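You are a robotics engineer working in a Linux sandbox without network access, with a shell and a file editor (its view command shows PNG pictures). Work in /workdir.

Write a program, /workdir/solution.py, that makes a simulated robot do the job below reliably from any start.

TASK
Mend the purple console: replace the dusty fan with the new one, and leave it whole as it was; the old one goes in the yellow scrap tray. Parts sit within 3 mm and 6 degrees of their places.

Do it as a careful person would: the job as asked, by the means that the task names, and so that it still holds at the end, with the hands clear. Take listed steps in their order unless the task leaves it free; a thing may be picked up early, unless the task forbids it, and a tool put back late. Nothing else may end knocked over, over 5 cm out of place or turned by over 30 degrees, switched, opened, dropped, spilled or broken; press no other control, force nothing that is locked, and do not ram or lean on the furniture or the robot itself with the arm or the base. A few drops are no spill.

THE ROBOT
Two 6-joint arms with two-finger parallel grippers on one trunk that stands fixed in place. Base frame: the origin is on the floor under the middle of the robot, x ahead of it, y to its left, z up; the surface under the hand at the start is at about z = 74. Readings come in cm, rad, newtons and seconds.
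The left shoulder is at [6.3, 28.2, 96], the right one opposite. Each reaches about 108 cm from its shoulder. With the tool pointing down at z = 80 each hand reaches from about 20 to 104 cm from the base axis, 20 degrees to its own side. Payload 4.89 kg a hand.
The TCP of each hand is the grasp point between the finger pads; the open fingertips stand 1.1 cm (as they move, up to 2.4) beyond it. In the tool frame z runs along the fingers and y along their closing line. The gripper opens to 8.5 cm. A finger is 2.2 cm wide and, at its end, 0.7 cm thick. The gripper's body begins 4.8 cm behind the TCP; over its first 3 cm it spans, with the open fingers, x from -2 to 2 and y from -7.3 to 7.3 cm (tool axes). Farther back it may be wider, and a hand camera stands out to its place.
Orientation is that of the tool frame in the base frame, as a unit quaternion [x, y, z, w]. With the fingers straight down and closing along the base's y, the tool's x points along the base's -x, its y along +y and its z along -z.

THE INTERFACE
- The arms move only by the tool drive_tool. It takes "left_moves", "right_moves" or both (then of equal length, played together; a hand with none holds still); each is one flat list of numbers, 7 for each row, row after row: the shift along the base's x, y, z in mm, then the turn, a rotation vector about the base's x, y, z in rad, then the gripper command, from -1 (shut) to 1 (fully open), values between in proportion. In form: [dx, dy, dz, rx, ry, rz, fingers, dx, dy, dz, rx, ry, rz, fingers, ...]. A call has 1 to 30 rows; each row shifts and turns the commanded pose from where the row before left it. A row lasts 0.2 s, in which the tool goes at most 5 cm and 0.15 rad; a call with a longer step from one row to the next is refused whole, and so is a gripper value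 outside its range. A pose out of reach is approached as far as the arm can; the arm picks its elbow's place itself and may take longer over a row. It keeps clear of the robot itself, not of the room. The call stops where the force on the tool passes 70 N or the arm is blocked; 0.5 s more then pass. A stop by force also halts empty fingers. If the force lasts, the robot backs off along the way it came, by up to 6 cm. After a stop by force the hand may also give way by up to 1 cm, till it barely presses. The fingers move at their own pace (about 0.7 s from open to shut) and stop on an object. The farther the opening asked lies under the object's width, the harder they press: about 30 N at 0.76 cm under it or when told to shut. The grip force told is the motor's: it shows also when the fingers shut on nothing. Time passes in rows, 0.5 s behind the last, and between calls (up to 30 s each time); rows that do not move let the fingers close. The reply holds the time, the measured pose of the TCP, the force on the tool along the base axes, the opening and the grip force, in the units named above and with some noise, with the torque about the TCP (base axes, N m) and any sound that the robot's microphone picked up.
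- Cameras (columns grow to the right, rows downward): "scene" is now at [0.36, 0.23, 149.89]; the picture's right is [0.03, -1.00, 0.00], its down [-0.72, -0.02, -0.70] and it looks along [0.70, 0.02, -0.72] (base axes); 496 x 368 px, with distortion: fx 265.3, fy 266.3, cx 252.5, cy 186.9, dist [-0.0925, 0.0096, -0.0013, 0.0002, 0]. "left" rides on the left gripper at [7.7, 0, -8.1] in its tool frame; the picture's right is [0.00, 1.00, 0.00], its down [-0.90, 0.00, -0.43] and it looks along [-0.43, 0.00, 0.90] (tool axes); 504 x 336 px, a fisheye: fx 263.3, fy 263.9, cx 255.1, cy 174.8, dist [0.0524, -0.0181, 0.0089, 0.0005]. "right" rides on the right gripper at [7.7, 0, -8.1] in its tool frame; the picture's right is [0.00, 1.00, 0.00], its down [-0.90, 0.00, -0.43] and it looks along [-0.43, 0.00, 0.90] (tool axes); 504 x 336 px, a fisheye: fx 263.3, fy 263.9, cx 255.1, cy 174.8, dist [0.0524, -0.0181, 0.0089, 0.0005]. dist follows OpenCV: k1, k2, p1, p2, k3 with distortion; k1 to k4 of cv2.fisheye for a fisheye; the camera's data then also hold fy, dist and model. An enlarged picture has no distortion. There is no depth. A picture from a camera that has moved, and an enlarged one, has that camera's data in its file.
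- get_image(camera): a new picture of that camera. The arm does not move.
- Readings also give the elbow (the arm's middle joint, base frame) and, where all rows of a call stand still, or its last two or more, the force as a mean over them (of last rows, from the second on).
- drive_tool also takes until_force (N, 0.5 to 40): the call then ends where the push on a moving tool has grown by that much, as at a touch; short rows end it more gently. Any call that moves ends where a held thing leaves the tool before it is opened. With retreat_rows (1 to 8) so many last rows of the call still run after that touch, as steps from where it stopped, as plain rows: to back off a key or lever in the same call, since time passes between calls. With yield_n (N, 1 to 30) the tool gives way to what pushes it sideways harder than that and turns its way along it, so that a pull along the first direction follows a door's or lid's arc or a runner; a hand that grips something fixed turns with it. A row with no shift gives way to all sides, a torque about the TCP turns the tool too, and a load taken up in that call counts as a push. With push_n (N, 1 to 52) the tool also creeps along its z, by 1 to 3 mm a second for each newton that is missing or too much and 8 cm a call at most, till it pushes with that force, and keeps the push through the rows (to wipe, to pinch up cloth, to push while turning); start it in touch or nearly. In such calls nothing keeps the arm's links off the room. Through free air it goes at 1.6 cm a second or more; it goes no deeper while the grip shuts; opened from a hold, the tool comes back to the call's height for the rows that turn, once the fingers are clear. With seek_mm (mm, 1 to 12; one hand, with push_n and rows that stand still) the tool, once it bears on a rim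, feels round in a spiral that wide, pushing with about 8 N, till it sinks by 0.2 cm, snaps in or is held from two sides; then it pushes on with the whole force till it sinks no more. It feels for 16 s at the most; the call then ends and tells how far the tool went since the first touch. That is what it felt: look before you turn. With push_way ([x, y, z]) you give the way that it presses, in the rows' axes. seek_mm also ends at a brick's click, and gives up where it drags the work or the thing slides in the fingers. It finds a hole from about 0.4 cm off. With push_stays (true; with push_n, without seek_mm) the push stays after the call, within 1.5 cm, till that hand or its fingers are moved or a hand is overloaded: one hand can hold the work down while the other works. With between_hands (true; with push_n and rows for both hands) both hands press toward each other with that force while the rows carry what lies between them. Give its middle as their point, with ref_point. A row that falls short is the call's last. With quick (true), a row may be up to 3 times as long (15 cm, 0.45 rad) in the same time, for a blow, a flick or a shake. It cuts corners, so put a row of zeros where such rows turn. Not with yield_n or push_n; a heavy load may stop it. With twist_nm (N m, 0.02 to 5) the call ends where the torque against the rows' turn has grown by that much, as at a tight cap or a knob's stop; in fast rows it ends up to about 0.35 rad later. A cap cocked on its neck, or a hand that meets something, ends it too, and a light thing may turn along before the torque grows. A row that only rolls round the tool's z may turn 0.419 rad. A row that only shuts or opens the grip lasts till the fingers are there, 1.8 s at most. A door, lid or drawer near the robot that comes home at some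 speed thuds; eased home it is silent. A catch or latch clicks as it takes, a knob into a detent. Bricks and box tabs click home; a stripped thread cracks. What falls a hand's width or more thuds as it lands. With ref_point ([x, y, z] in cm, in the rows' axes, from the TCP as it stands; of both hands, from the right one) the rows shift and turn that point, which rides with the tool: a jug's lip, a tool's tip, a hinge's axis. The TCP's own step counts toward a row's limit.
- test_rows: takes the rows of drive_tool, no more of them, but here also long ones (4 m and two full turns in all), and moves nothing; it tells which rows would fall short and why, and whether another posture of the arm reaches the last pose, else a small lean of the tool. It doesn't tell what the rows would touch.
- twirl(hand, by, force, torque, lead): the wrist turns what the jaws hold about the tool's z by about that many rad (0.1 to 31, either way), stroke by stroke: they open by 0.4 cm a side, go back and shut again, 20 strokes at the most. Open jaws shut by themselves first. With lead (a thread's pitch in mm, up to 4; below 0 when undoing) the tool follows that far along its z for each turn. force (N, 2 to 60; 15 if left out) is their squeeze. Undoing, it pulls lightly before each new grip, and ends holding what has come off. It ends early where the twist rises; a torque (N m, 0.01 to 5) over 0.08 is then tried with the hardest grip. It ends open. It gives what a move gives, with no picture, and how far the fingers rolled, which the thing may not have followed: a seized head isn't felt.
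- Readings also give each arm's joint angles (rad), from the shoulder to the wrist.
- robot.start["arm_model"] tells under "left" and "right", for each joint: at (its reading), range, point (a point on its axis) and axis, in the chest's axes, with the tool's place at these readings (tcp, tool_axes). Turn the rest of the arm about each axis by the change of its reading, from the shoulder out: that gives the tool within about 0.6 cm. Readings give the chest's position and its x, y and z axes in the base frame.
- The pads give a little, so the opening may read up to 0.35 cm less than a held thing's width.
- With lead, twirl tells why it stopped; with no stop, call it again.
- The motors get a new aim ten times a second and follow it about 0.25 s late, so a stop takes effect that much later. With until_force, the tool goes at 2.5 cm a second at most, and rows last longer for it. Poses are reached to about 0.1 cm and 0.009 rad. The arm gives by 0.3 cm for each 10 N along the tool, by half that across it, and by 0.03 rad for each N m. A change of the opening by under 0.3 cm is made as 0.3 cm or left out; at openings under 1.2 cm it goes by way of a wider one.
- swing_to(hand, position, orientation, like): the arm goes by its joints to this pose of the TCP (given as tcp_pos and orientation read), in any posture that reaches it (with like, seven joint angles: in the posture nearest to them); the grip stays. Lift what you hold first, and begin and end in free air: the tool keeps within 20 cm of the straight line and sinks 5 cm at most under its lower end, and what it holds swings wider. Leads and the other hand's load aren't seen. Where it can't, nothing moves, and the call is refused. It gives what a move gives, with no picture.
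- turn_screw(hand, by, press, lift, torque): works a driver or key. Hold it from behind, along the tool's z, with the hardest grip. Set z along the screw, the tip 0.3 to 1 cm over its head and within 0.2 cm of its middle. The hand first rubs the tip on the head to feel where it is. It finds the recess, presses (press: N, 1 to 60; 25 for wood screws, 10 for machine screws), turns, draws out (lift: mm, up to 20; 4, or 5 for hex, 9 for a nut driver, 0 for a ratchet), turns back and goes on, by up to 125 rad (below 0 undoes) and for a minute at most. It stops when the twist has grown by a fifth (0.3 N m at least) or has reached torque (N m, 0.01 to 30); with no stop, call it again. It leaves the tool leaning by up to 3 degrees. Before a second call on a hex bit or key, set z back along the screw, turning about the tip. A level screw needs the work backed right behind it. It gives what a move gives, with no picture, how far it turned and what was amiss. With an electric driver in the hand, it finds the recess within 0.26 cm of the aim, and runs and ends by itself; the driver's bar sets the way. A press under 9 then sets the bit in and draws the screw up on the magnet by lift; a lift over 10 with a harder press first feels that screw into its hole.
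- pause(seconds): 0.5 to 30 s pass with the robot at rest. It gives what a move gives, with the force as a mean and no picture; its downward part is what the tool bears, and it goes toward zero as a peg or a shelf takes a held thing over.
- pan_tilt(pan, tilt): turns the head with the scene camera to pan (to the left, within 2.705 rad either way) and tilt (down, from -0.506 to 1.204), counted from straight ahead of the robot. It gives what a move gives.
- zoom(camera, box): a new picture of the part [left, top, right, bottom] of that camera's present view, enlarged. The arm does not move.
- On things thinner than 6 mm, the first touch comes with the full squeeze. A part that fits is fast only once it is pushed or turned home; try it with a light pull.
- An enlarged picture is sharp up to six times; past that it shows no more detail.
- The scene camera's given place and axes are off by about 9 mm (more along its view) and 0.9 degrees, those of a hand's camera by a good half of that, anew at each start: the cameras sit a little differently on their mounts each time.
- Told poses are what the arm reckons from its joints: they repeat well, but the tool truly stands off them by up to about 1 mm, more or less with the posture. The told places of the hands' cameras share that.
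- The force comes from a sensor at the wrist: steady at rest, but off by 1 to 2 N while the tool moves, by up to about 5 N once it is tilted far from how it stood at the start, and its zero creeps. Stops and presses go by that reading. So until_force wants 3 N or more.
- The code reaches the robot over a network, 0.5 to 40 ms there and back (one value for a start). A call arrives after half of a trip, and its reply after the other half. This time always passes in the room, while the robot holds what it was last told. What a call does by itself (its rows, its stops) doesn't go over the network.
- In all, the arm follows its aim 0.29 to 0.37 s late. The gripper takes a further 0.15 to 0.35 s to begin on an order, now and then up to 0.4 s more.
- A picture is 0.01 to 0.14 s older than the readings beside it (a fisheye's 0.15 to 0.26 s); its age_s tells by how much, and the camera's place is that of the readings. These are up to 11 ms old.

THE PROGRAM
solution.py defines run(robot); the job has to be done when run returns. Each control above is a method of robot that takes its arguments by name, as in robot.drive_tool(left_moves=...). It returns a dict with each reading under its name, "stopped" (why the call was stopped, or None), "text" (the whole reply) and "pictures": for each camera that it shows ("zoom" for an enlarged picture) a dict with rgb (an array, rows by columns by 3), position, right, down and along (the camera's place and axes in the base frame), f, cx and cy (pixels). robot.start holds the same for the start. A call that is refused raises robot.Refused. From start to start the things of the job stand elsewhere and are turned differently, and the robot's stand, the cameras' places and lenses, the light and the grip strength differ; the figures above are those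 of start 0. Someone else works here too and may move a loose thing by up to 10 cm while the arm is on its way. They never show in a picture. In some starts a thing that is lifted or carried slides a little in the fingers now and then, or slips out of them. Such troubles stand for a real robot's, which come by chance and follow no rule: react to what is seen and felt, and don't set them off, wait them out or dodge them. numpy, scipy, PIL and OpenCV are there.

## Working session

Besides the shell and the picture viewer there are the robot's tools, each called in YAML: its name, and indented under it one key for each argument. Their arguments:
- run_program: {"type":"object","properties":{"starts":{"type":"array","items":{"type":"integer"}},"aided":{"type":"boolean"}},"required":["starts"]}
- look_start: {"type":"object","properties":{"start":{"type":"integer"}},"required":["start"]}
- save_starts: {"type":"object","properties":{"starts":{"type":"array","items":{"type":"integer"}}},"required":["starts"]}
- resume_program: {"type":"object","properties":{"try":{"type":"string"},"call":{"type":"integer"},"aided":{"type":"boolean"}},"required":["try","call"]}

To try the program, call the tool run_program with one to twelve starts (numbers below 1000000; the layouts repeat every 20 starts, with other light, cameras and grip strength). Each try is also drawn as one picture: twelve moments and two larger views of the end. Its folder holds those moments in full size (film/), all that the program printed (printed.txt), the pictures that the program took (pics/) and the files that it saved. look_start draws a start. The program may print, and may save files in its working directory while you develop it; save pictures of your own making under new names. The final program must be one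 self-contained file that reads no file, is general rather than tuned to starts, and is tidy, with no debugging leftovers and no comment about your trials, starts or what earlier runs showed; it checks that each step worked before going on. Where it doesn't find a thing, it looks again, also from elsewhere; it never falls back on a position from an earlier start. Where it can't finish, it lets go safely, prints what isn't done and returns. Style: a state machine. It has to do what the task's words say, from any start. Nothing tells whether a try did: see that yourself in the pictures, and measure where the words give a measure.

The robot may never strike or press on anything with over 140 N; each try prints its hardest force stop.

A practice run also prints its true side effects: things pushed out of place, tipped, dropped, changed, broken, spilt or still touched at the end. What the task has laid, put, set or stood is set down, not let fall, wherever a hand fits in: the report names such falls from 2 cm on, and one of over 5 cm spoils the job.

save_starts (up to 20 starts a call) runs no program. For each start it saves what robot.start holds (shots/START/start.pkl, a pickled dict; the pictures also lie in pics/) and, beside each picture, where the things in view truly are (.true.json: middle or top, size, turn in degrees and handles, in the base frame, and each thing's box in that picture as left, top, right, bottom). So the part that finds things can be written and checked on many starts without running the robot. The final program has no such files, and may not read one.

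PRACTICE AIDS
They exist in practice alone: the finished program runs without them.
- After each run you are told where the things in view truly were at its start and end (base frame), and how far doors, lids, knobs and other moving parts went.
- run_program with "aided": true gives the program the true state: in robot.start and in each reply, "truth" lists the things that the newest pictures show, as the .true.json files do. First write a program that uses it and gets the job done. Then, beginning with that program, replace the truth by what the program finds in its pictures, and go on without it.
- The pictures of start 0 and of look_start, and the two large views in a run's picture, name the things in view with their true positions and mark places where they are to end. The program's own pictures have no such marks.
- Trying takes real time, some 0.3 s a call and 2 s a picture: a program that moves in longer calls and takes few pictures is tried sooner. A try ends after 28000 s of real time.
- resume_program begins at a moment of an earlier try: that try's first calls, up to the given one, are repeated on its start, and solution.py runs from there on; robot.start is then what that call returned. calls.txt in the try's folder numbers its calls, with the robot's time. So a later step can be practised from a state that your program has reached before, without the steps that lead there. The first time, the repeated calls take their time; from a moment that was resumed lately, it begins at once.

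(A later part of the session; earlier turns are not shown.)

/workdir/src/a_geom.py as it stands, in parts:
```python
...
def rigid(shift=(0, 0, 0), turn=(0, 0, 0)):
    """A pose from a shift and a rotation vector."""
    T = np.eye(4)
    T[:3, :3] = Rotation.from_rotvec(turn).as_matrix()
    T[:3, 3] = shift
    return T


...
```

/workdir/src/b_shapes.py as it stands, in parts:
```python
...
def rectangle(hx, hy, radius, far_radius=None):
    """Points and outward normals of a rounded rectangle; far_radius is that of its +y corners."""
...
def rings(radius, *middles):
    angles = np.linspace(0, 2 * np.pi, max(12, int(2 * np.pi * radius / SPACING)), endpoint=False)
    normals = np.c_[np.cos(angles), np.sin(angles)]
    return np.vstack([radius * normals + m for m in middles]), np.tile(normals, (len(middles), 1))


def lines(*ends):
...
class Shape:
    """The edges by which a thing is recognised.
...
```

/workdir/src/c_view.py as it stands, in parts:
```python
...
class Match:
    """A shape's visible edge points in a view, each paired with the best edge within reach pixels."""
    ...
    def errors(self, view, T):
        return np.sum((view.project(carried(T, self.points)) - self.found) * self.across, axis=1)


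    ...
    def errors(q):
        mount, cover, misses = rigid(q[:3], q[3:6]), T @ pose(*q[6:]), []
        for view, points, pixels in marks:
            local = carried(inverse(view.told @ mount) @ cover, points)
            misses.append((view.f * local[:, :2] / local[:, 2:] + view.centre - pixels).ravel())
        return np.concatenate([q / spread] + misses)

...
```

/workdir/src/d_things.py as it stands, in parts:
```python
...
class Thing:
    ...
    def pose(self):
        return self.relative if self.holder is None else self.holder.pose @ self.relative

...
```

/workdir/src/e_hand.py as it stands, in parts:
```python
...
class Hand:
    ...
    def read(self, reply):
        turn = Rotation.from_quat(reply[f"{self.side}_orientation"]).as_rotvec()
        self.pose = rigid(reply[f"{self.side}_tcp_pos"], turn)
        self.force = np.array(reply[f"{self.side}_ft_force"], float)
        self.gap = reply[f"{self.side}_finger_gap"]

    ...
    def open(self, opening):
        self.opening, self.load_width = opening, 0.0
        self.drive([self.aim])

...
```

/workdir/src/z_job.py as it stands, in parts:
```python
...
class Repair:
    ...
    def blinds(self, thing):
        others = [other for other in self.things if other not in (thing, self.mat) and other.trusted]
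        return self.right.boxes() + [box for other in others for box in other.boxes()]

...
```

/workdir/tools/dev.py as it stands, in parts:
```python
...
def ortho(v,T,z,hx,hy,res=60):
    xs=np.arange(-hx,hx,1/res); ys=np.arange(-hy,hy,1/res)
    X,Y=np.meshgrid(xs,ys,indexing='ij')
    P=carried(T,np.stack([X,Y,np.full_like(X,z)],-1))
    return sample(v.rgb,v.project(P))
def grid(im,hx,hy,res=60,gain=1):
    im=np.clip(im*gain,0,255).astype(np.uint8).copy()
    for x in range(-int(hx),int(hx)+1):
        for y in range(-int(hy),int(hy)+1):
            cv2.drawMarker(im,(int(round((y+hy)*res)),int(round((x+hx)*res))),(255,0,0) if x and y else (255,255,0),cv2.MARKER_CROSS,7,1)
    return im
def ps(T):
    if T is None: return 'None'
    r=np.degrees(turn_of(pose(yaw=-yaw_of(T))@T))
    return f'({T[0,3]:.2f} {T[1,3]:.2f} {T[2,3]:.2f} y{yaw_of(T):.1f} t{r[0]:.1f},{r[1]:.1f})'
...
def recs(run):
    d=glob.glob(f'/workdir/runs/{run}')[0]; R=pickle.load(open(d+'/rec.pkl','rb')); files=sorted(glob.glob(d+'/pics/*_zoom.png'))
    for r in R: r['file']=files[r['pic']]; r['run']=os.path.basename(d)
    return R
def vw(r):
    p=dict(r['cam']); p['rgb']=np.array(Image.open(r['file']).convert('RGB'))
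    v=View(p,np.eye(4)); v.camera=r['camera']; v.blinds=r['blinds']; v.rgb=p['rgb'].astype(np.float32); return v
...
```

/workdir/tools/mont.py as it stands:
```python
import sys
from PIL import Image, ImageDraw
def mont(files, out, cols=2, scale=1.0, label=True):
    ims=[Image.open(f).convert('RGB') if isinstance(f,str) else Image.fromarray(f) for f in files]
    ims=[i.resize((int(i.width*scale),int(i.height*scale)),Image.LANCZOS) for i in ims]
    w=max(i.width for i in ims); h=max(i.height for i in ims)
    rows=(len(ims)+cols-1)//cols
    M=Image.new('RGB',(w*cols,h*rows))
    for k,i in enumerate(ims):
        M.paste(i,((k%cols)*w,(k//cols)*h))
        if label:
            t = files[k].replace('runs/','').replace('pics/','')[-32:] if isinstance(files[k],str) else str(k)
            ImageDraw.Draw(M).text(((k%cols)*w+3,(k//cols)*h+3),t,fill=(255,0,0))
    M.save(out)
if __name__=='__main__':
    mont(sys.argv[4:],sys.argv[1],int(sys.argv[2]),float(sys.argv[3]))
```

View /workdir/view/m.png

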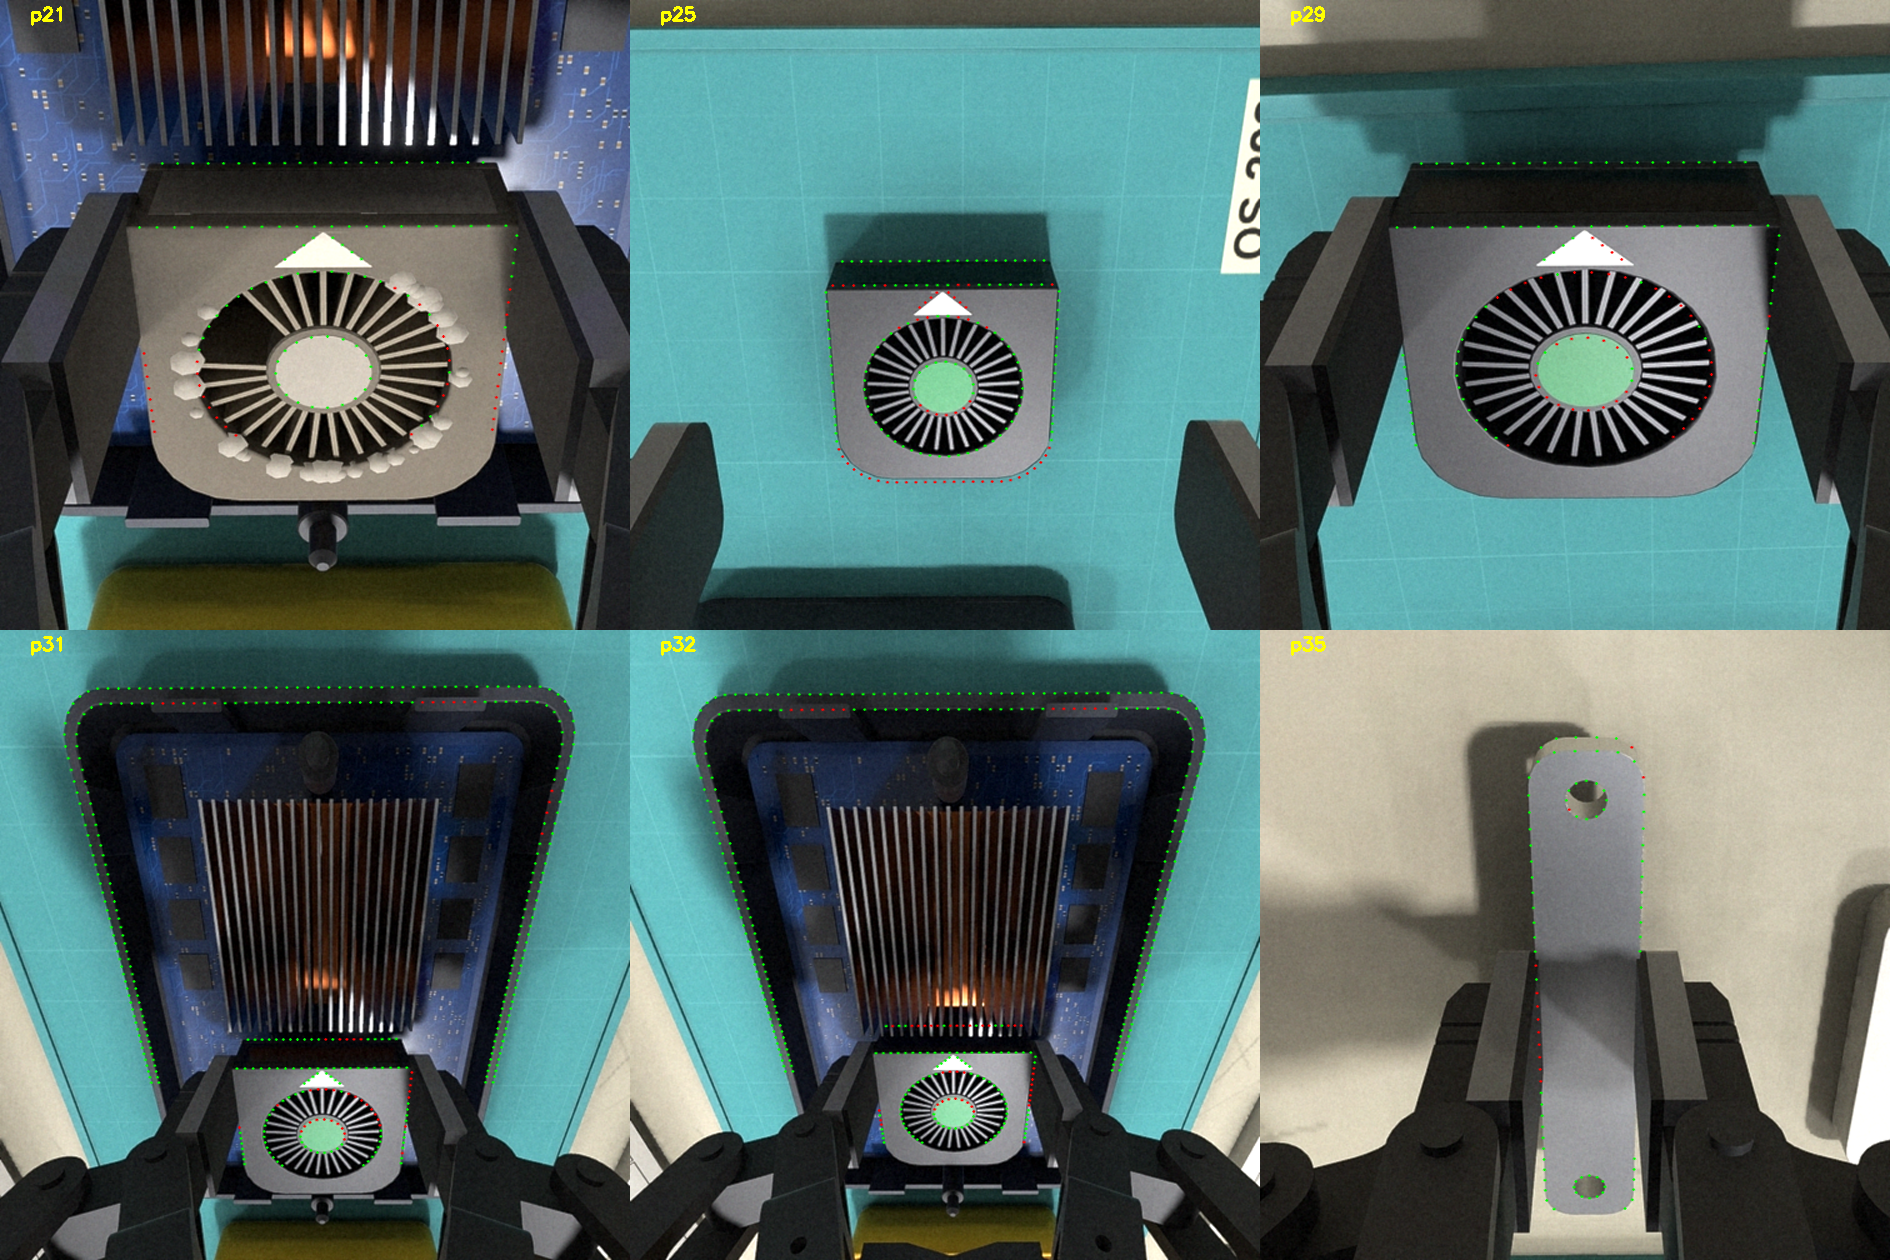

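```bash
cd /workdir && cat >> tools/dev.py <<'E'
def geomfit(R, mk, p0, psp, reach=(5,3,2.5,2), zsp=0.5):
    p=np.array(p0,float); vs=[vw(r) for r in R]; Ts=[r['T'] for r in R]
    for v in vs:
        T,lo,hi=v.blinds[0]; v.blinds[0]=(T,np.array([-2.1,-8,-20]),np.array([2.1,8,-4.7]))
    sps=[np.array([1,1,zsp,0.02,0.02,0.1]) if r['kind']=='held' else np.array([1,1,zsp,0.003,0.003,0.1]) for r in R]
    for rc in reach:
        sh=mk(p); ms=[Match(v,sh,T,rc) for v,T in zip(vs,Ts)]
        idx=[np.array([np.flatnonzero((sh.points==q).all(1))[0] for q in m.points]) for m in ms]
        def res(x):
            s=mk(p+x[:len(p)]); out=[(p+x[:len(p)]-p0)/psp]
            for k,(v,m,T,i) in enumerate(zip(vs,ms,Ts,idx)):
                q=x[len(p)+6*k:len(p)+6*k+6]; m.points=s.points[i]
                out+= [q/sps[k], m.errors(v,T@rigid(q[:3],q[3:]))*np.sqrt(m.firmness)/0.5]
            return np.concatenate(out)
        n=len(p)+6*len(R); r0=res(np.zeros(n)); J=np.array([(res(1e-5*e)-r0)/1e-5 for e in np.eye(n)]).T; d=np.zeros(n)
        for _ in range(8):
            e=r0+J@d; w=1/(1+(e/rc)**2)**2; w[:len(p)]=1
            d=-np.linalg.solve(J.T@(w[:,None]*J),J.T@(w*r0))
        p=p+d[:len(p)]; Ts=[T@rigid(d[len(p)+6*k:][:3],d[len(p)+6*k+3:][:3]) for k,T in enumerate(Ts)]
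    return p,Ts,np.sqrt(np.sum(w*e**2)/np.sum(w))*0.5
E
cat > /tmp/a.py <<'E'
exec(open('/workdir/tools/dev.py').read())
R=recs('018_start0')
def fan(p):
    hy,rf,top,rr,rh,hz,ty,by,bw,az=p
    return Shape((5.6,5.6,1.8),[(rectangle(2.8,hy,0.05,rf),top,0.0),(rings(rr,(0,0)),top,None),(rings(rh,(0,0)),hz,None),(lines(((0,ty),(bw,by)),((-bw,by),(0,ty))),az,None)])
for name in ('new fan','dusty fan'):
    rr=[r for r in R if r['name']==name]
    p,Ts,e=geomfit(rr,fan,[2.8,1.4,1.8,2.0,0.76,1.8,-2.73,-2.1,0.7,1.8],np.array([.1,.3,.2,.1,.1,.2,.1,.001,.1,.001]))
    print(name,p,e); print([ (r['pic'],ps(T)) for r,T in zip(rr,Ts)])
def br(p):
    return Shape((8.8,1.6,0.7),[(rectangle(p[0],p[1],p[2]),p[3],0.0),(rings(p[4],(-p[5],0),(p[5],0)),p[3],None)])
rr=[r for r in R if r['name']=='fan bracket']
p,Ts,e=geomfit(rr,br,[4.4,.8,.5,.7,.28,3.7],np.array([.001,.1,.2,.1,.1,.1])); print(p,e,[ (r['pic'],ps(T)) for r,T in zip(rr,Ts)])
def du(p):
    return Shape((5.8,16,0.9),[(rectangle(p[0],p[1],p[2]),p[3],0.0),(rings(p[4],(0,p[5])),p[3],None),(rings(p[6],(0,-p[7]),(0,p[7])),p[3],None),(lines(*[((x, -5.6), (x, -0.4)) for x in (-p[8],-p[9],p[9],p[8])]),p[3],None)])
rr=[r for r in R if r['name']=='air duct']
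p,Ts,e=geomfit(rr,du,[2.9,8,.6,.9,2.09,3.6,.3,7.24,1.89,1.71],np.array([.1,.001,.2,.1,.1,.1,.1,.1,.1,.1])); print(p,e,[ (r['pic'],ps(T)) for r,T in zip(rr,Ts)])
def ca(p):
    return Shape((12.6,17.6,1.8),[(rectangle(p[0],p[1],p[2]),p[3],0.0),(rectangle(p[4],p[5],p[6]),p[3],None)])
rr=[r for r in R if r['name']=='case']
p,Ts,e=geomfit(rr,ca,[6.3,8.8,1.23,1.8,6.02,8.52,.95],np.array([.1,.001,.2,.001,.1,.1,.2])); print(p,e,[ (r['pic'],ps(T)) for r,T in zip(rr,Ts)])
def co(p):
    return Shape((12.6,17.6,3.87),[(rectangle(p[0],p[1],p[2]),p[3],0.0),(rectangle(p[4],p[5],p[6]),p[7],p[3])])
rr=[r for r in R if r['name']=='cover' and r['pic']>6]
p,Ts,e=geomfit(rr,co,[6.3,8.8,1.23,2.75,2.12,6.52,.86,3.87],np.array([.001,.1,.2,.001,.1,.1,.2,.1])); print(p,e,[ (r['pic'],ps(T)) for r,T in zip(rr,Ts)])
E
python3 /tmp/a.py
```

```text
new fan [ 2.765  1.409  1.855  2.024  0.749  1.776 -2.68  -2.1    0.679  1.8  ] 0.3022412435233419
[(25, '(67.54 -14.42 74.74 y-0.1 t-0.4,-0.1)'), (27, '(70.25 -19.12 74.71 y-1.8 t0.8,0.7)'), (28, '(70.25 -19.12 74.72 y-1.9 t-0.0,0.2)'), (29, '(70.25 -19.05 75.68 y-1.8 t0.5,0.4)'), (30, '(69.67 6.77 79.77 y-0.1 t1.2,-0.2)'), (31, '(69.68 6.71 76.33 y-0.0 t0.5,-0.3)'), (32, '(69.66 6.76 75.26 y0.0 t1.1,-0.1)'), (33, '(69.66 6.68 75.30 y-0.5 t0.2,-0.5)')]
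dusty fan [ 2.761  1.441  1.833  1.995  0.747  1.766 -2.655 -2.1    0.653  1.8  ] 0.28152376707368565
[(20, '(69.65 6.76 75.29 y-0.2 t1.2,-0.4)'), (21, '(69.66 6.77 76.30 y-0.1 t0.6,0.1)'), (22, '(69.48 21.21 78.70 y0.3 t1.0,-0.1)'), (23, '(69.47 21.19 78.70 y0.3 t1.0,-0.1)'), (24, '(69.46 21.33 75.05 y0.9 t1.6,-0.0)')]
[4.4   0.803 0.529 0.695 0.276 3.697] 0.21966756326754186 [(15, '(69.57 6.61 77.39 y-0.0 t0.1,0.6)'), (16, '(69.67 6.75 78.47 y-0.1 t-0.0,0.3)'), (17, '(50.37 3.00 75.26 y-0.0 t-0.1,-0.6)'), (18, '(50.41 3.00 74.13 y-0.1 t-0.1,0.3)'), (34, '(50.36 2.99 74.13 y-0.1 t-0.2,0.4)'), (35, '(50.39 3.07 75.11 y-0.1 t-0.3,-0.0)'), (36, '(69.67 6.71 78.96 y-0.2 t-0.1,0.1)'), (37, '(69.63 6.75 78.15 y-0.2 t-0.0,0.2)'), (38, '(69.62 6.68 77.39 y-0.2 t-0.2,-0.1)'), (39, '(69.61 6.67 77.38 y-0.1 t0.0,0.8)')]
[2.896 8.    0.624 0.899 2.089 3.594 0.283 7.202 1.879 1.726] 0.16901292861479195 [(11, '(69.62 3.03 78.01 y-0.0 t-0.0,-0.0)'), (12, '(69.64 3.07 78.93 y-0.0 t-0.0,-0.1)'), (13, '(51.81 16.00 75.15 y-0.1 t-0.0,-0.1)'), (14, '(51.76 15.97 74.06 y-0.0 t-0.0,0.1)'), (40, '(51.73 15.97 74.09 y-0.1 t-0.0,0.1)'), (41, '(51.79 16.01 75.08 y-0.1 t-0.1,0.1)'), (42, '(69.63 3.07 79.90 y-0.1 t-0.0,0.1)'), (43, '(69.73 3.09 79.04 y-0.0 t-0.1,0.0)'), (44, '(69.68 3.17 77.98 y-0.1 t-0.1,0.0)'), (45, '(69.66 3.17 78.01 y-0.1 t-0.1,0.1)')]
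[6.307 8.8   1.227 1.8   6.029 8.514 0.98 ] 0.23708154903282633 [(11, '(69.67 3.05 74.74 y-0.0 t0.0,0.1)'), (15, '(69.63 3.02 74.76 y-0.0 t-0.1,0.0)'), (20, '(69.66 3.10 74.75 y-0.1 t0.1,0.1)'), (26, '(69.65 3.11 74.76 y-0.0 t-0.1,0.2)'), (30, '(69.68 3.11 74.74 y-0.1 t0.1,0.2)'), (31, '(69.69 3.11 74.78 y-0.1 t0.1,0.1)'), (32, '(69.70 3.10 74.75 y-0.1 t0.0,0.1)'), (33, '(69.68 3.11 74.74 y-0.1 t0.1,0.2)'), (36, '(69.66 3.09 74.76 y-0.0 t-0.1,0.1)'), (37, '(69.66 3.14 74.73 y-0.0 t-0.1,0.1)'), (38, '(69.68 3.08 74.75 y-0.1 t0.1,0.1)'), (39, '(69.67 3.08 74.74 y-0.1 t-0.2,0.1)'), (42, '(69.71 3.13 74.77 y-0.1 t-0.0,0.0)'), (43, '(69.70 3.13 74.77 y-0.1 t0.0,0.1)'), (44, '(69.69 3.11 74.74 y-0.1 t0.0,0.1)'), (45, '(69.67 3.12 74.75 y-0.1 t0.0,0.2)')]
[6.3   8.807 1.23  2.75  2.115 6.523 0.879 3.884] 0.2156959063647962 [(7, '(69.53 3.09 76.58 y-0.0 t0.1,0.1)'), (8, '(69.53 3.11 78.16 y-0.0 t0.1,0.1)'), (9, '(48.42 -15.91 75.20 y-0.1 t0.0,0.0)'), (10, '(48.45 -15.91 74.05 y-0.1 t-0.1,0.1)'), (46, '(48.43 -15.92 74.05 y-0.1 t-0.1,0.1)'), (47, '(48.43 -15.93 75.01 y-0.1 t0.1,0.1)'), (48, '(69.77 3.15 80.06 y-0.0 t-0.1,-0.3)'), (49, '(69.75 3.15 77.58 y-0.1 t-0.1,-0.3)'), (50, '(69.74 3.16 76.68 y-0.1 t-0.1,-0.1)'), (51, '(69.67 3.10 76.56 y-0.0 t0.1,0.2)')]
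```

```bash
cd /workdir && cat > /tmp/a.py <<'E'
exec(open('/workdir/tools/dev.py').read())
R=recs('018_start0')
ims=[]
for p,T in ((28,pose(70.25,-19.12,74.75,-1.9)),(29,pose(70.25,-19.10,75.72,-1.8))):
    r=[r for r in R if r['pic']==p][0]; v=vw(r)
    ims.append(grid(ortho(v,T,1.8,3.2,4.2,115),3.2,4.2,115,1.5))
mont(ims,'view/m.png',2)
E
python3 /tmp/a.py
```

```text
(no output)
```

View /workdir/view/m.png

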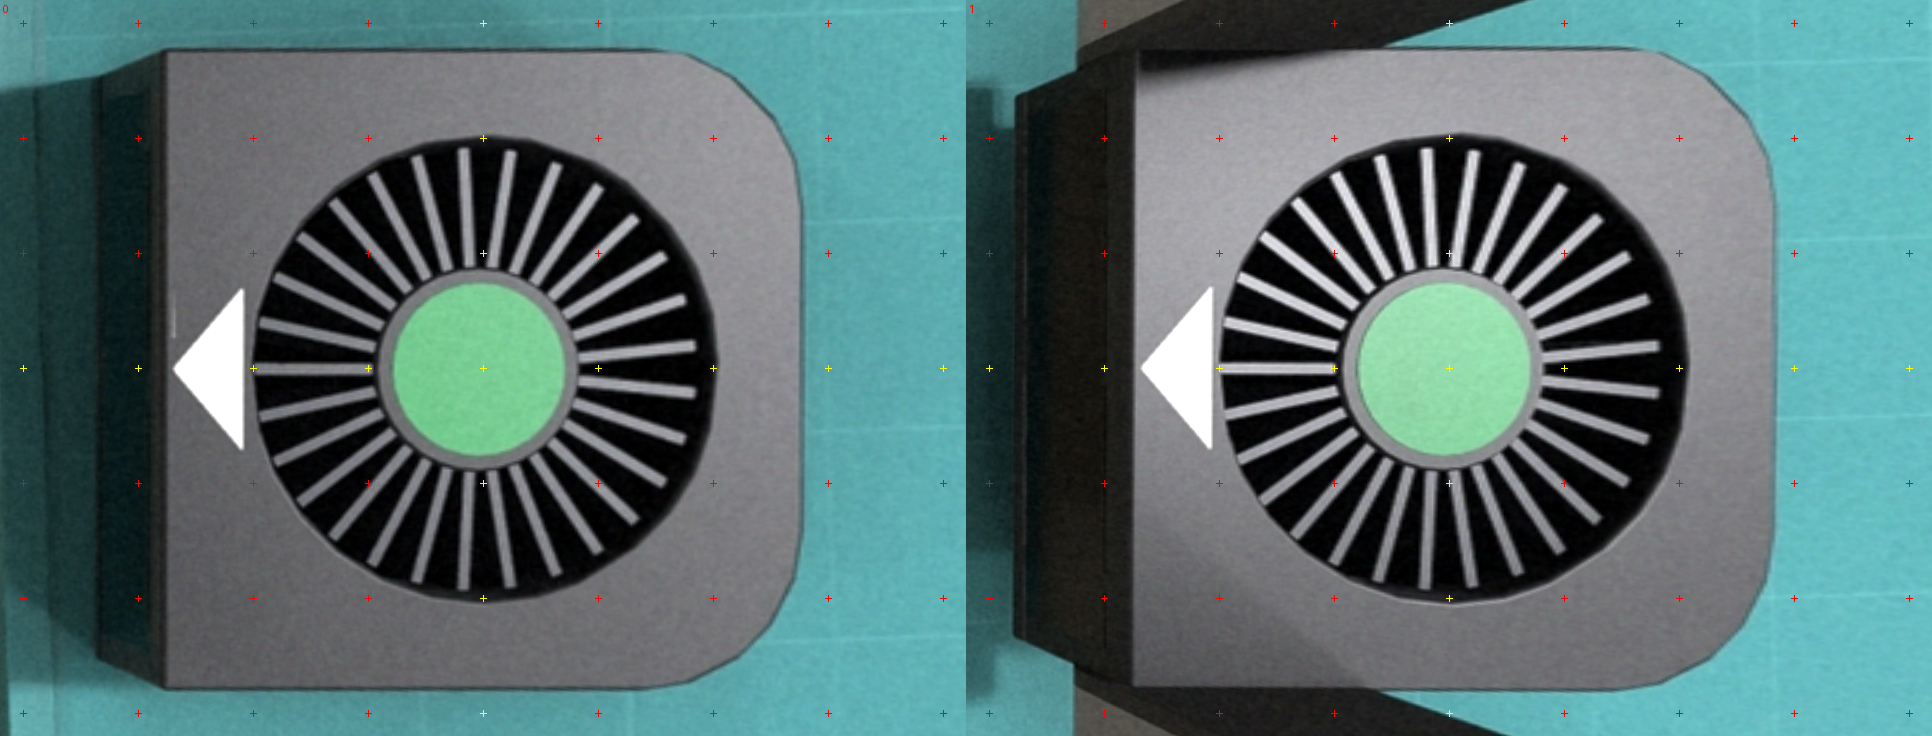

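```bash
cd /workdir && cat > /tmp/a.py <<'E'
exec(open('/workdir/tools/dev.py').read())
R=recs('018_start0')
def fan(p):
    h,rf,foot,rr,rh,hz,ty,bw=p
    return Shape((5.6,5.6,1.8),[(rectangle(h,h,0.05,rf),1.8,foot),(rings(rr,(0,0)),1.8,None),(rings(rh,(0,0)),hz,None),(lines(((0,ty),(bw,-2.1)),((-bw,-2.1),(0,ty))),1.8,None)])
for name in ('new fan','dusty fan'):
    rr=[r for r in R if r['name']==name]
    p,Ts,e=geomfit(rr,fan,[2.77,1.4,-0.01,2.02,0.75,1.7,-2.7,0.7],np.array([.002,.3,.2,.1,.1,.2,.1,.1]),reach=(5,4,3,2.5,2,2))
    print(name,p,e); print([ (r['pic'],ps(T)) for r,T in zip(rr,Ts)])
E
python3 /tmp/a.py; grep -A3 -E "^GRIP (new|dusty) fan" runs/018_start0/log.txt | grep '#' | cut -c1-120;  awk '/^FIT new fan/,/^INSPECT/' runs/018_start0/log.txt | grep '#' | cut -c1-150
```

```text
new fan [ 2.77   1.342 -0.05   2.032  0.753  1.729 -2.713  0.721] 0.30840354243979184
[(25, '(67.57 -14.37 74.68 y-0.3 t-0.4,-0.8)'), (27, '(70.26 -19.08 74.68 y-1.9 t1.3,0.8)'), (28, '(70.28 -19.09 74.67 y-2.1 t-0.3,-0.7)'), (29, '(70.25 -19.05 75.72 y-1.9 t0.4,0.2)'), (30, '(69.67 6.74 79.85 y-0.0 t0.9,-0.3)'), (31, '(69.69 6.70 76.39 y-0.1 t0.3,-0.4)'), (32, '(69.67 6.72 75.33 y-0.1 t0.7,-0.2)'), (33, '(69.64 6.72 75.28 y-0.1 t0.2,-0.1)')]
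dusty fan [ 2.77   1.416  0.03   1.987  0.744  1.725 -2.682  0.679] 0.25625994005433467
[(20, '(69.65 6.62 75.50 y-0.2 t-0.4,-0.3)'), (21, '(69.66 6.67 76.42 y-0.1 t-0.1,0.1)'), (22, '(69.48 21.11 78.82 y0.3 t0.3,-0.1)'), (23, '(69.47 21.09 78.82 y0.3 t0.3,-0.1)'), (24, '(69.46 21.10 75.36 y0.9 t-1.0,-0.0)')]
GRIP dusty fan step 3 #96 t=136.7
   #97 138.9 r4  (69.63 4.70 81.73 y90.2 t0.1,0.1) F [0.2, -0.2, 0.4] g 6.92  
   #98 141.2 r8 {'until_force': 6.0} (69.63 4.72 78.28 y90.2 t0.1,0.1) F [0.3, -0.2, 0.6] g 6.92  
   #99 143.2 r1  (69.63 4.72 78.29 y90.2 t0.1,0.1) F [0.2, 0.1, 0.5] g 5.6  
GRIP new fan step 4 #116 t=163.8
   #117 167.1 r4  (67.58 -16.67 81.12 y90.0 t0.6,-2.1) F [0.1, -0.2, 0.3] g 7.0  
   #118 169.4 r7 {'until_force': 6.0} (67.64 -16.63 78.12 y90.0 t0.4,-2.0) F [-0.9, -0.8, 3.9] g 7.05 TOUCH 
GRIP new fan step 4 #126 t=184.6
   #127 186.5 r4  (70.14 -21.02 81.13 y88.1 t-0.2,-0.2) F [0.3, 0.1, 0.5] g 6.88  
   #128 187.8 r3  (70.15 -21.14 81.22 y88.1 t0.5,-0.2) F [0.3, -0.1, 0.0] g 6.88  
   #129 189.1 r3  (70.27 -21.12 81.16 y88.1 t-0.2,0.3) F [0.0, 0.1, 0.1] g 6.88  
FIT new fan step 4 #134 t=195.8
   #135 196.8 r1  (70.15 -21.08 78.98 y88.1 t0.0,-0.2) F [0.0, 0.0, -0.7] g 5.6  
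   #136 200.4 r14  (69.61 4.70 82.80 y89.8 t-0.4,-0.7) F [0.3, -0.2, -0.2] g 5.6  
   #137 201.5 r2  (69.61 4.70 82.81 y89.8 t-0.4,-0.7) F [0.4, -0.2, -0.2] g 5.6  
   #139 204.4 r9 {'until_force': 5.0} (69.61 4.69 79.32 y89.8 t-0.4,-0.2) F [0.1, 0.0, -0.1] g 5.6  
   #140 205.5 r2  (69.61 4.69 79.33 y89.8 t-0.4,-0.2) F [0.1, -0.2, 0.2] g 5.6  
   #142 207.3 r3  (69.61 4.69 79.33 y89.8 t-0.4,-0.2) F [-0.1, 0.0, 0.1] g 5.6  
   #143 210.1 r11 {'until_force': 4.0} (69.63 4.70 78.30 y89.9 t-0.2,-0.4) F [1.2, 0.5, 1.0] g 5.6 TOUCH 
   #144 211.2 r2  (69.62 4.71 78.31 y89.9 t-0.2,-0.4) F [0.8, 0.2, 1.2] g 5.6  
   #146 213.0 r1  (69.64 4.60 78.30 y89.9 t-0.2,-0.4) F [0.5, 0.0, 0.3] g 6.67  
INSPECT new fan step 4 #146 t=213.0
```

```bash
cd /workdir && wc -l src/*.py && cat src/a_geom.py src/b_shapes.py
```

```text
   82 src/a_geom.py
  113 src/b_shapes.py
  208 src/c_view.py
  182 src/d_things.py
  155 src/e_hand.py
  565 src/z_job.py
 1305 total
"""Replace the fan of the purple console.

The right hand does the work and finds each part with its own camera, by fitting the part's edges to
enlarged pictures. The left hand only holds the case down while the cover is pulled off its clips.
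The state machine that runs the job is the class Repair at the end.
"""
from enum import Enum, auto

import cv2
import numpy as np
from scipy.optimize import least_squares
from scipy.spatial.transform import Rotation

# -------------------------------------------------------------------------------------------------
# Poses: 4 x 4 matrices, lengths in cm. Boxes: (pose, low corner, high corner).
# -------------------------------------------------------------------------------------------------

DOWN = np.diag([-1.0, 1.0, -1.0, 1.0])  # fingers straight down, the hand camera on the -x side


def pose(x=0.0, y=0.0, z=0.0, yaw=0.0):
    """A level pose; yaw in degrees."""
    c, s = np.cos(np.radians(yaw)), np.sin(np.radians(yaw))
    return np.array([[c, -s, 0, x], [s, c, 0, y], [0, 0, 1, z], [0, 0, 0, 1.0]])


def rigid(shift=(0, 0, 0), turn=(0, 0, 0)):
    """A pose from a shift and a rotation vector."""
    T = np.eye(4)
    T[:3, :3] = Rotation.from_rotvec(turn).as_matrix()
    T[:3, 3] = shift
    return T


def inverse(T):
    U = np.eye(4)
    U[:3, :3] = T[:3, :3].T
    U[:3, 3] = -T[:3, :3].T @ T[:3, 3]
    return U


def carried(T, points):
    return np.asarray(points) @ T[:3, :3].T + T[:3, 3]


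def raised(T, dz):
    return pose(z=dz) @ T


def turn_of(T):
    return Rotation.from_matrix(T[:3, :3]).as_rotvec()


def yaw_of(T):
    return np.degrees(np.arctan2(T[1, 0] - T[0, 1], T[0, 0] + T[1, 1]))


def levelled(T, z):
    return pose(T[0, 3], T[1, 3], z, yaw_of(T))


def wrapped(degrees, middle=0.0, period=360.0):
    """The equivalent angle that lies nearest to middle."""
    return middle + (degrees - middle + period / 2) % period - period / 2


def close(A, B, distance, degrees):
    D = inverse(A) @ B
    return np.linalg.norm(D[:3, 3]) < distance and np.degrees(np.linalg.norm(turn_of(D))) < degrees


def over(points, box, margin=0.0):
    """Which points lie over or under a box that is widened by margin."""
    T, low, high = box
    xy = carried(inverse(T), points)[..., :2]
    return np.all((xy > low[:2] - margin) & (xy < high[:2] + margin), axis=-1)


def headroom(points, boxes, margin):
    """For each point, its height over the highest of the boxes there."""
    tops = [np.where(over(points, box, margin), box[0][2, 3] + box[2][2], -np.inf) for box in boxes]
    return points[:, 2] - np.max(tops, axis=0)


# -------------------------------------------------------------------------------------------------
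# Shapes. A shape's frame is the middle of its underside, with the axes of the console's case:
# y runs along the case, from the heat sink to the fan.
# -------------------------------------------------------------------------------------------------

SPACING = 0.25  # of the points along an edge


def rectangle(hx, hy, radius, far_radius=None):
    """Points and outward normals of a rounded rectangle; far_radius is that of its +y corners."""
    far_radius = radius if far_radius is None else far_radius
    corners = [(1, 1, far_radius), (-1, 1, far_radius), (-1, -1, radius), (1, -1, radius)]
    points, normals = [], []
    for k, (sx, sy, r) in enumerate(corners):
        middle = np.array([sx * (hx - r), sy * (hy - r)])
        for t in fractions(r * np.pi / 2):
            normals.append([np.cos((k + t) * np.pi / 2), np.sin((k + t) * np.pi / 2)])
            points.append(middle + r * np.array(normals[-1]))
        tx, ty, tr = corners[(k + 1) % 4]
        out = np.array([np.cos((k + 1) * np.pi / 2), np.sin((k + 1) * np.pi / 2)])
        a, b = middle + r * out, np.array([tx * (hx - tr), ty * (hy - tr)]) + tr * out
        for t in fractions(np.linalg.norm(b - a)):
            points.append(a + t * (b - a))
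            normals.append(out)
    return np.array(points), np.array(normals)


def fractions(length):
    n = int(round(length / SPACING))
    return (np.arange(n) + 0.5) / max(n, 1)


def rings(radius, *middles):
    angles = np.linspace(0, 2 * np.pi, max(12, int(2 * np.pi * radius / SPACING)), endpoint=False)
    normals = np.c_[np.cos(angles), np.sin(angles)]
    return np.vstack([radius * normals + m for m in middles]), np.tile(normals, (len(middles), 1))


def lines(*ends):
    points, normals = [], []
    for a, b in np.array(ends, float):
        length = np.linalg.norm(b - a)
        for t in np.linspace(0.2, 0.8, max(4, int(length / SPACING / 2))):
            points.append(a + t * (b - a))
            normals.append(np.array([b[1] - a[1], a[0] - b[0]]) / length)
    return np.array(points), np.array(normals)


class Shape:
    """The edges by which a thing is recognised.

    Each edge is (outline, height, foot). One with a foot is a wall that goes down to that height
    and shows its lower edge too, where it faces the camera. The first edge bounds the top face.
    The shape repeats after a turn by period, and nearly does after each move in look_alikes.
    """

    def __init__(self, size, edges, period=360, look_alikes=()):
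        self.size, self.period, self.look_alikes = np.array(size, float), period, look_alikes
        self.face = edges[0][1]
        points, normals, twins, groups = [], [], [], []
        for k, ((xy, normal), height, foot) in enumerate(edges):
            for z, twin in [(height, height)] if foot is None else [(height, foot), (foot, height)]:
                points.append(np.c_[xy, np.full(len(xy), z)])
                normals.append(np.c_[normal, np.zeros(len(xy))])
                twins.append(np.full(len(xy), twin - z))
                groups.append(4 * k + 2 * (twin > z) + (len(xy) > 60) * (np.abs(normal[:, 0]) > 0.707))
        self.points, self.normals = np.vstack(points), np.vstack(normals)
        self.tangents = np.cross([0.0, 0.0, 1.0], self.normals)
        self.to_twin, self.groups = np.concatenate(twins), np.concatenate(groups)
        self.radius = np.linalg.norm(self.size[:2]) / 2

    def box(self, T):
        return T, self.size * (-0.5, -0.5, 0), self.size * (0.5, 0.5, 1)

    def corners(self, T, margin=0.0):
        hx, hy = self.size[:2] / 2 + margin
        return carried(T, [(x, y, z) for x in (-hx, hx) for y in (-hy, hy) for z in (0, self.face)])

    def underside(self, T):
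        xs, ys = (np.linspace(-side / 2, side / 2, int(side) + 1) for side in self.size[:2])
        return carried(T, [(x, y, 0.0) for x in xs for y in ys])

    def offset(self, A, B):
        """How far the corners lie apart at two poses."""
        return np.linalg.norm(self.corners(A) - self.corners(B), axis=1).max()


CASE = Shape((12.6, 17.6, 1.8), [
    (rectangle(6.3, 8.8, 1.23), 1.8, 0.0),
    (rectangle(6.02, 8.52, 0.95), 1.8, None)],
    period=180, look_alikes=[pose(x, y) for x in (-0.28, 0, 0.28) for y in (-0.28, 0, 0.28)])
COVER = Shape((12.6, 17.6, 3.87), [
    (rectangle(6.3, 8.8, 1.23), 2.75, 0.0),
    (rectangle(2.12, 6.52, 0.86), 3.87, 2.75)], period=180)
DUCT = Shape((5.8, 16.0, 0.9), [
    (rectangle(2.9, 8.0, 0.6), 0.9, 0.0),
    (rings(2.09, (0, 3.6)), 0.9, None),
    (rings(0.3, (0, -7.24), (0, 7.24)), 0.9, None),
    (lines(*[((x, -5.6), (x, -0.4)) for x in (-1.89, -1.71, 1.71, 1.89)]), 0.9, None)],
    look_alikes=[pose(yaw=180)])
BRACKET = Shape((8.8, 1.6, 0.7), [
    (rectangle(4.4, 0.8, 0.5), 0.7, 0.0),
    (rings(0.28, (-3.7, 0), (3.7, 0)), 0.7, None)], period=180)
FAN = Shape((5.6, 5.6, 1.8), [
    (rectangle(2.8, 2.8, 0.05, 1.4), 1.8, 0.0),
    (rings(2.0, (0, 0)), 1.8, None),
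    (rings(0.76, (0, 0)), 1.8, None),
    (lines(((0, -2.73), (0.7, -2.1)), ((-0.7, -2.1), (0, -2.73))), 1.8, None)],
    look_alikes=[pose(yaw=yaw) for yaw in (90, 180, 270)])
TRAY = Shape((11.2, 11.2, 2.6), [(rectangle(5.58, 5.58, 0.6), 2.6, 0.0)], period=90)
MAT = Shape((23.0, 52.0, 0.7), [(rectangle(11.5, 26.0, 0.5), 0.7, None)], period=180)
```

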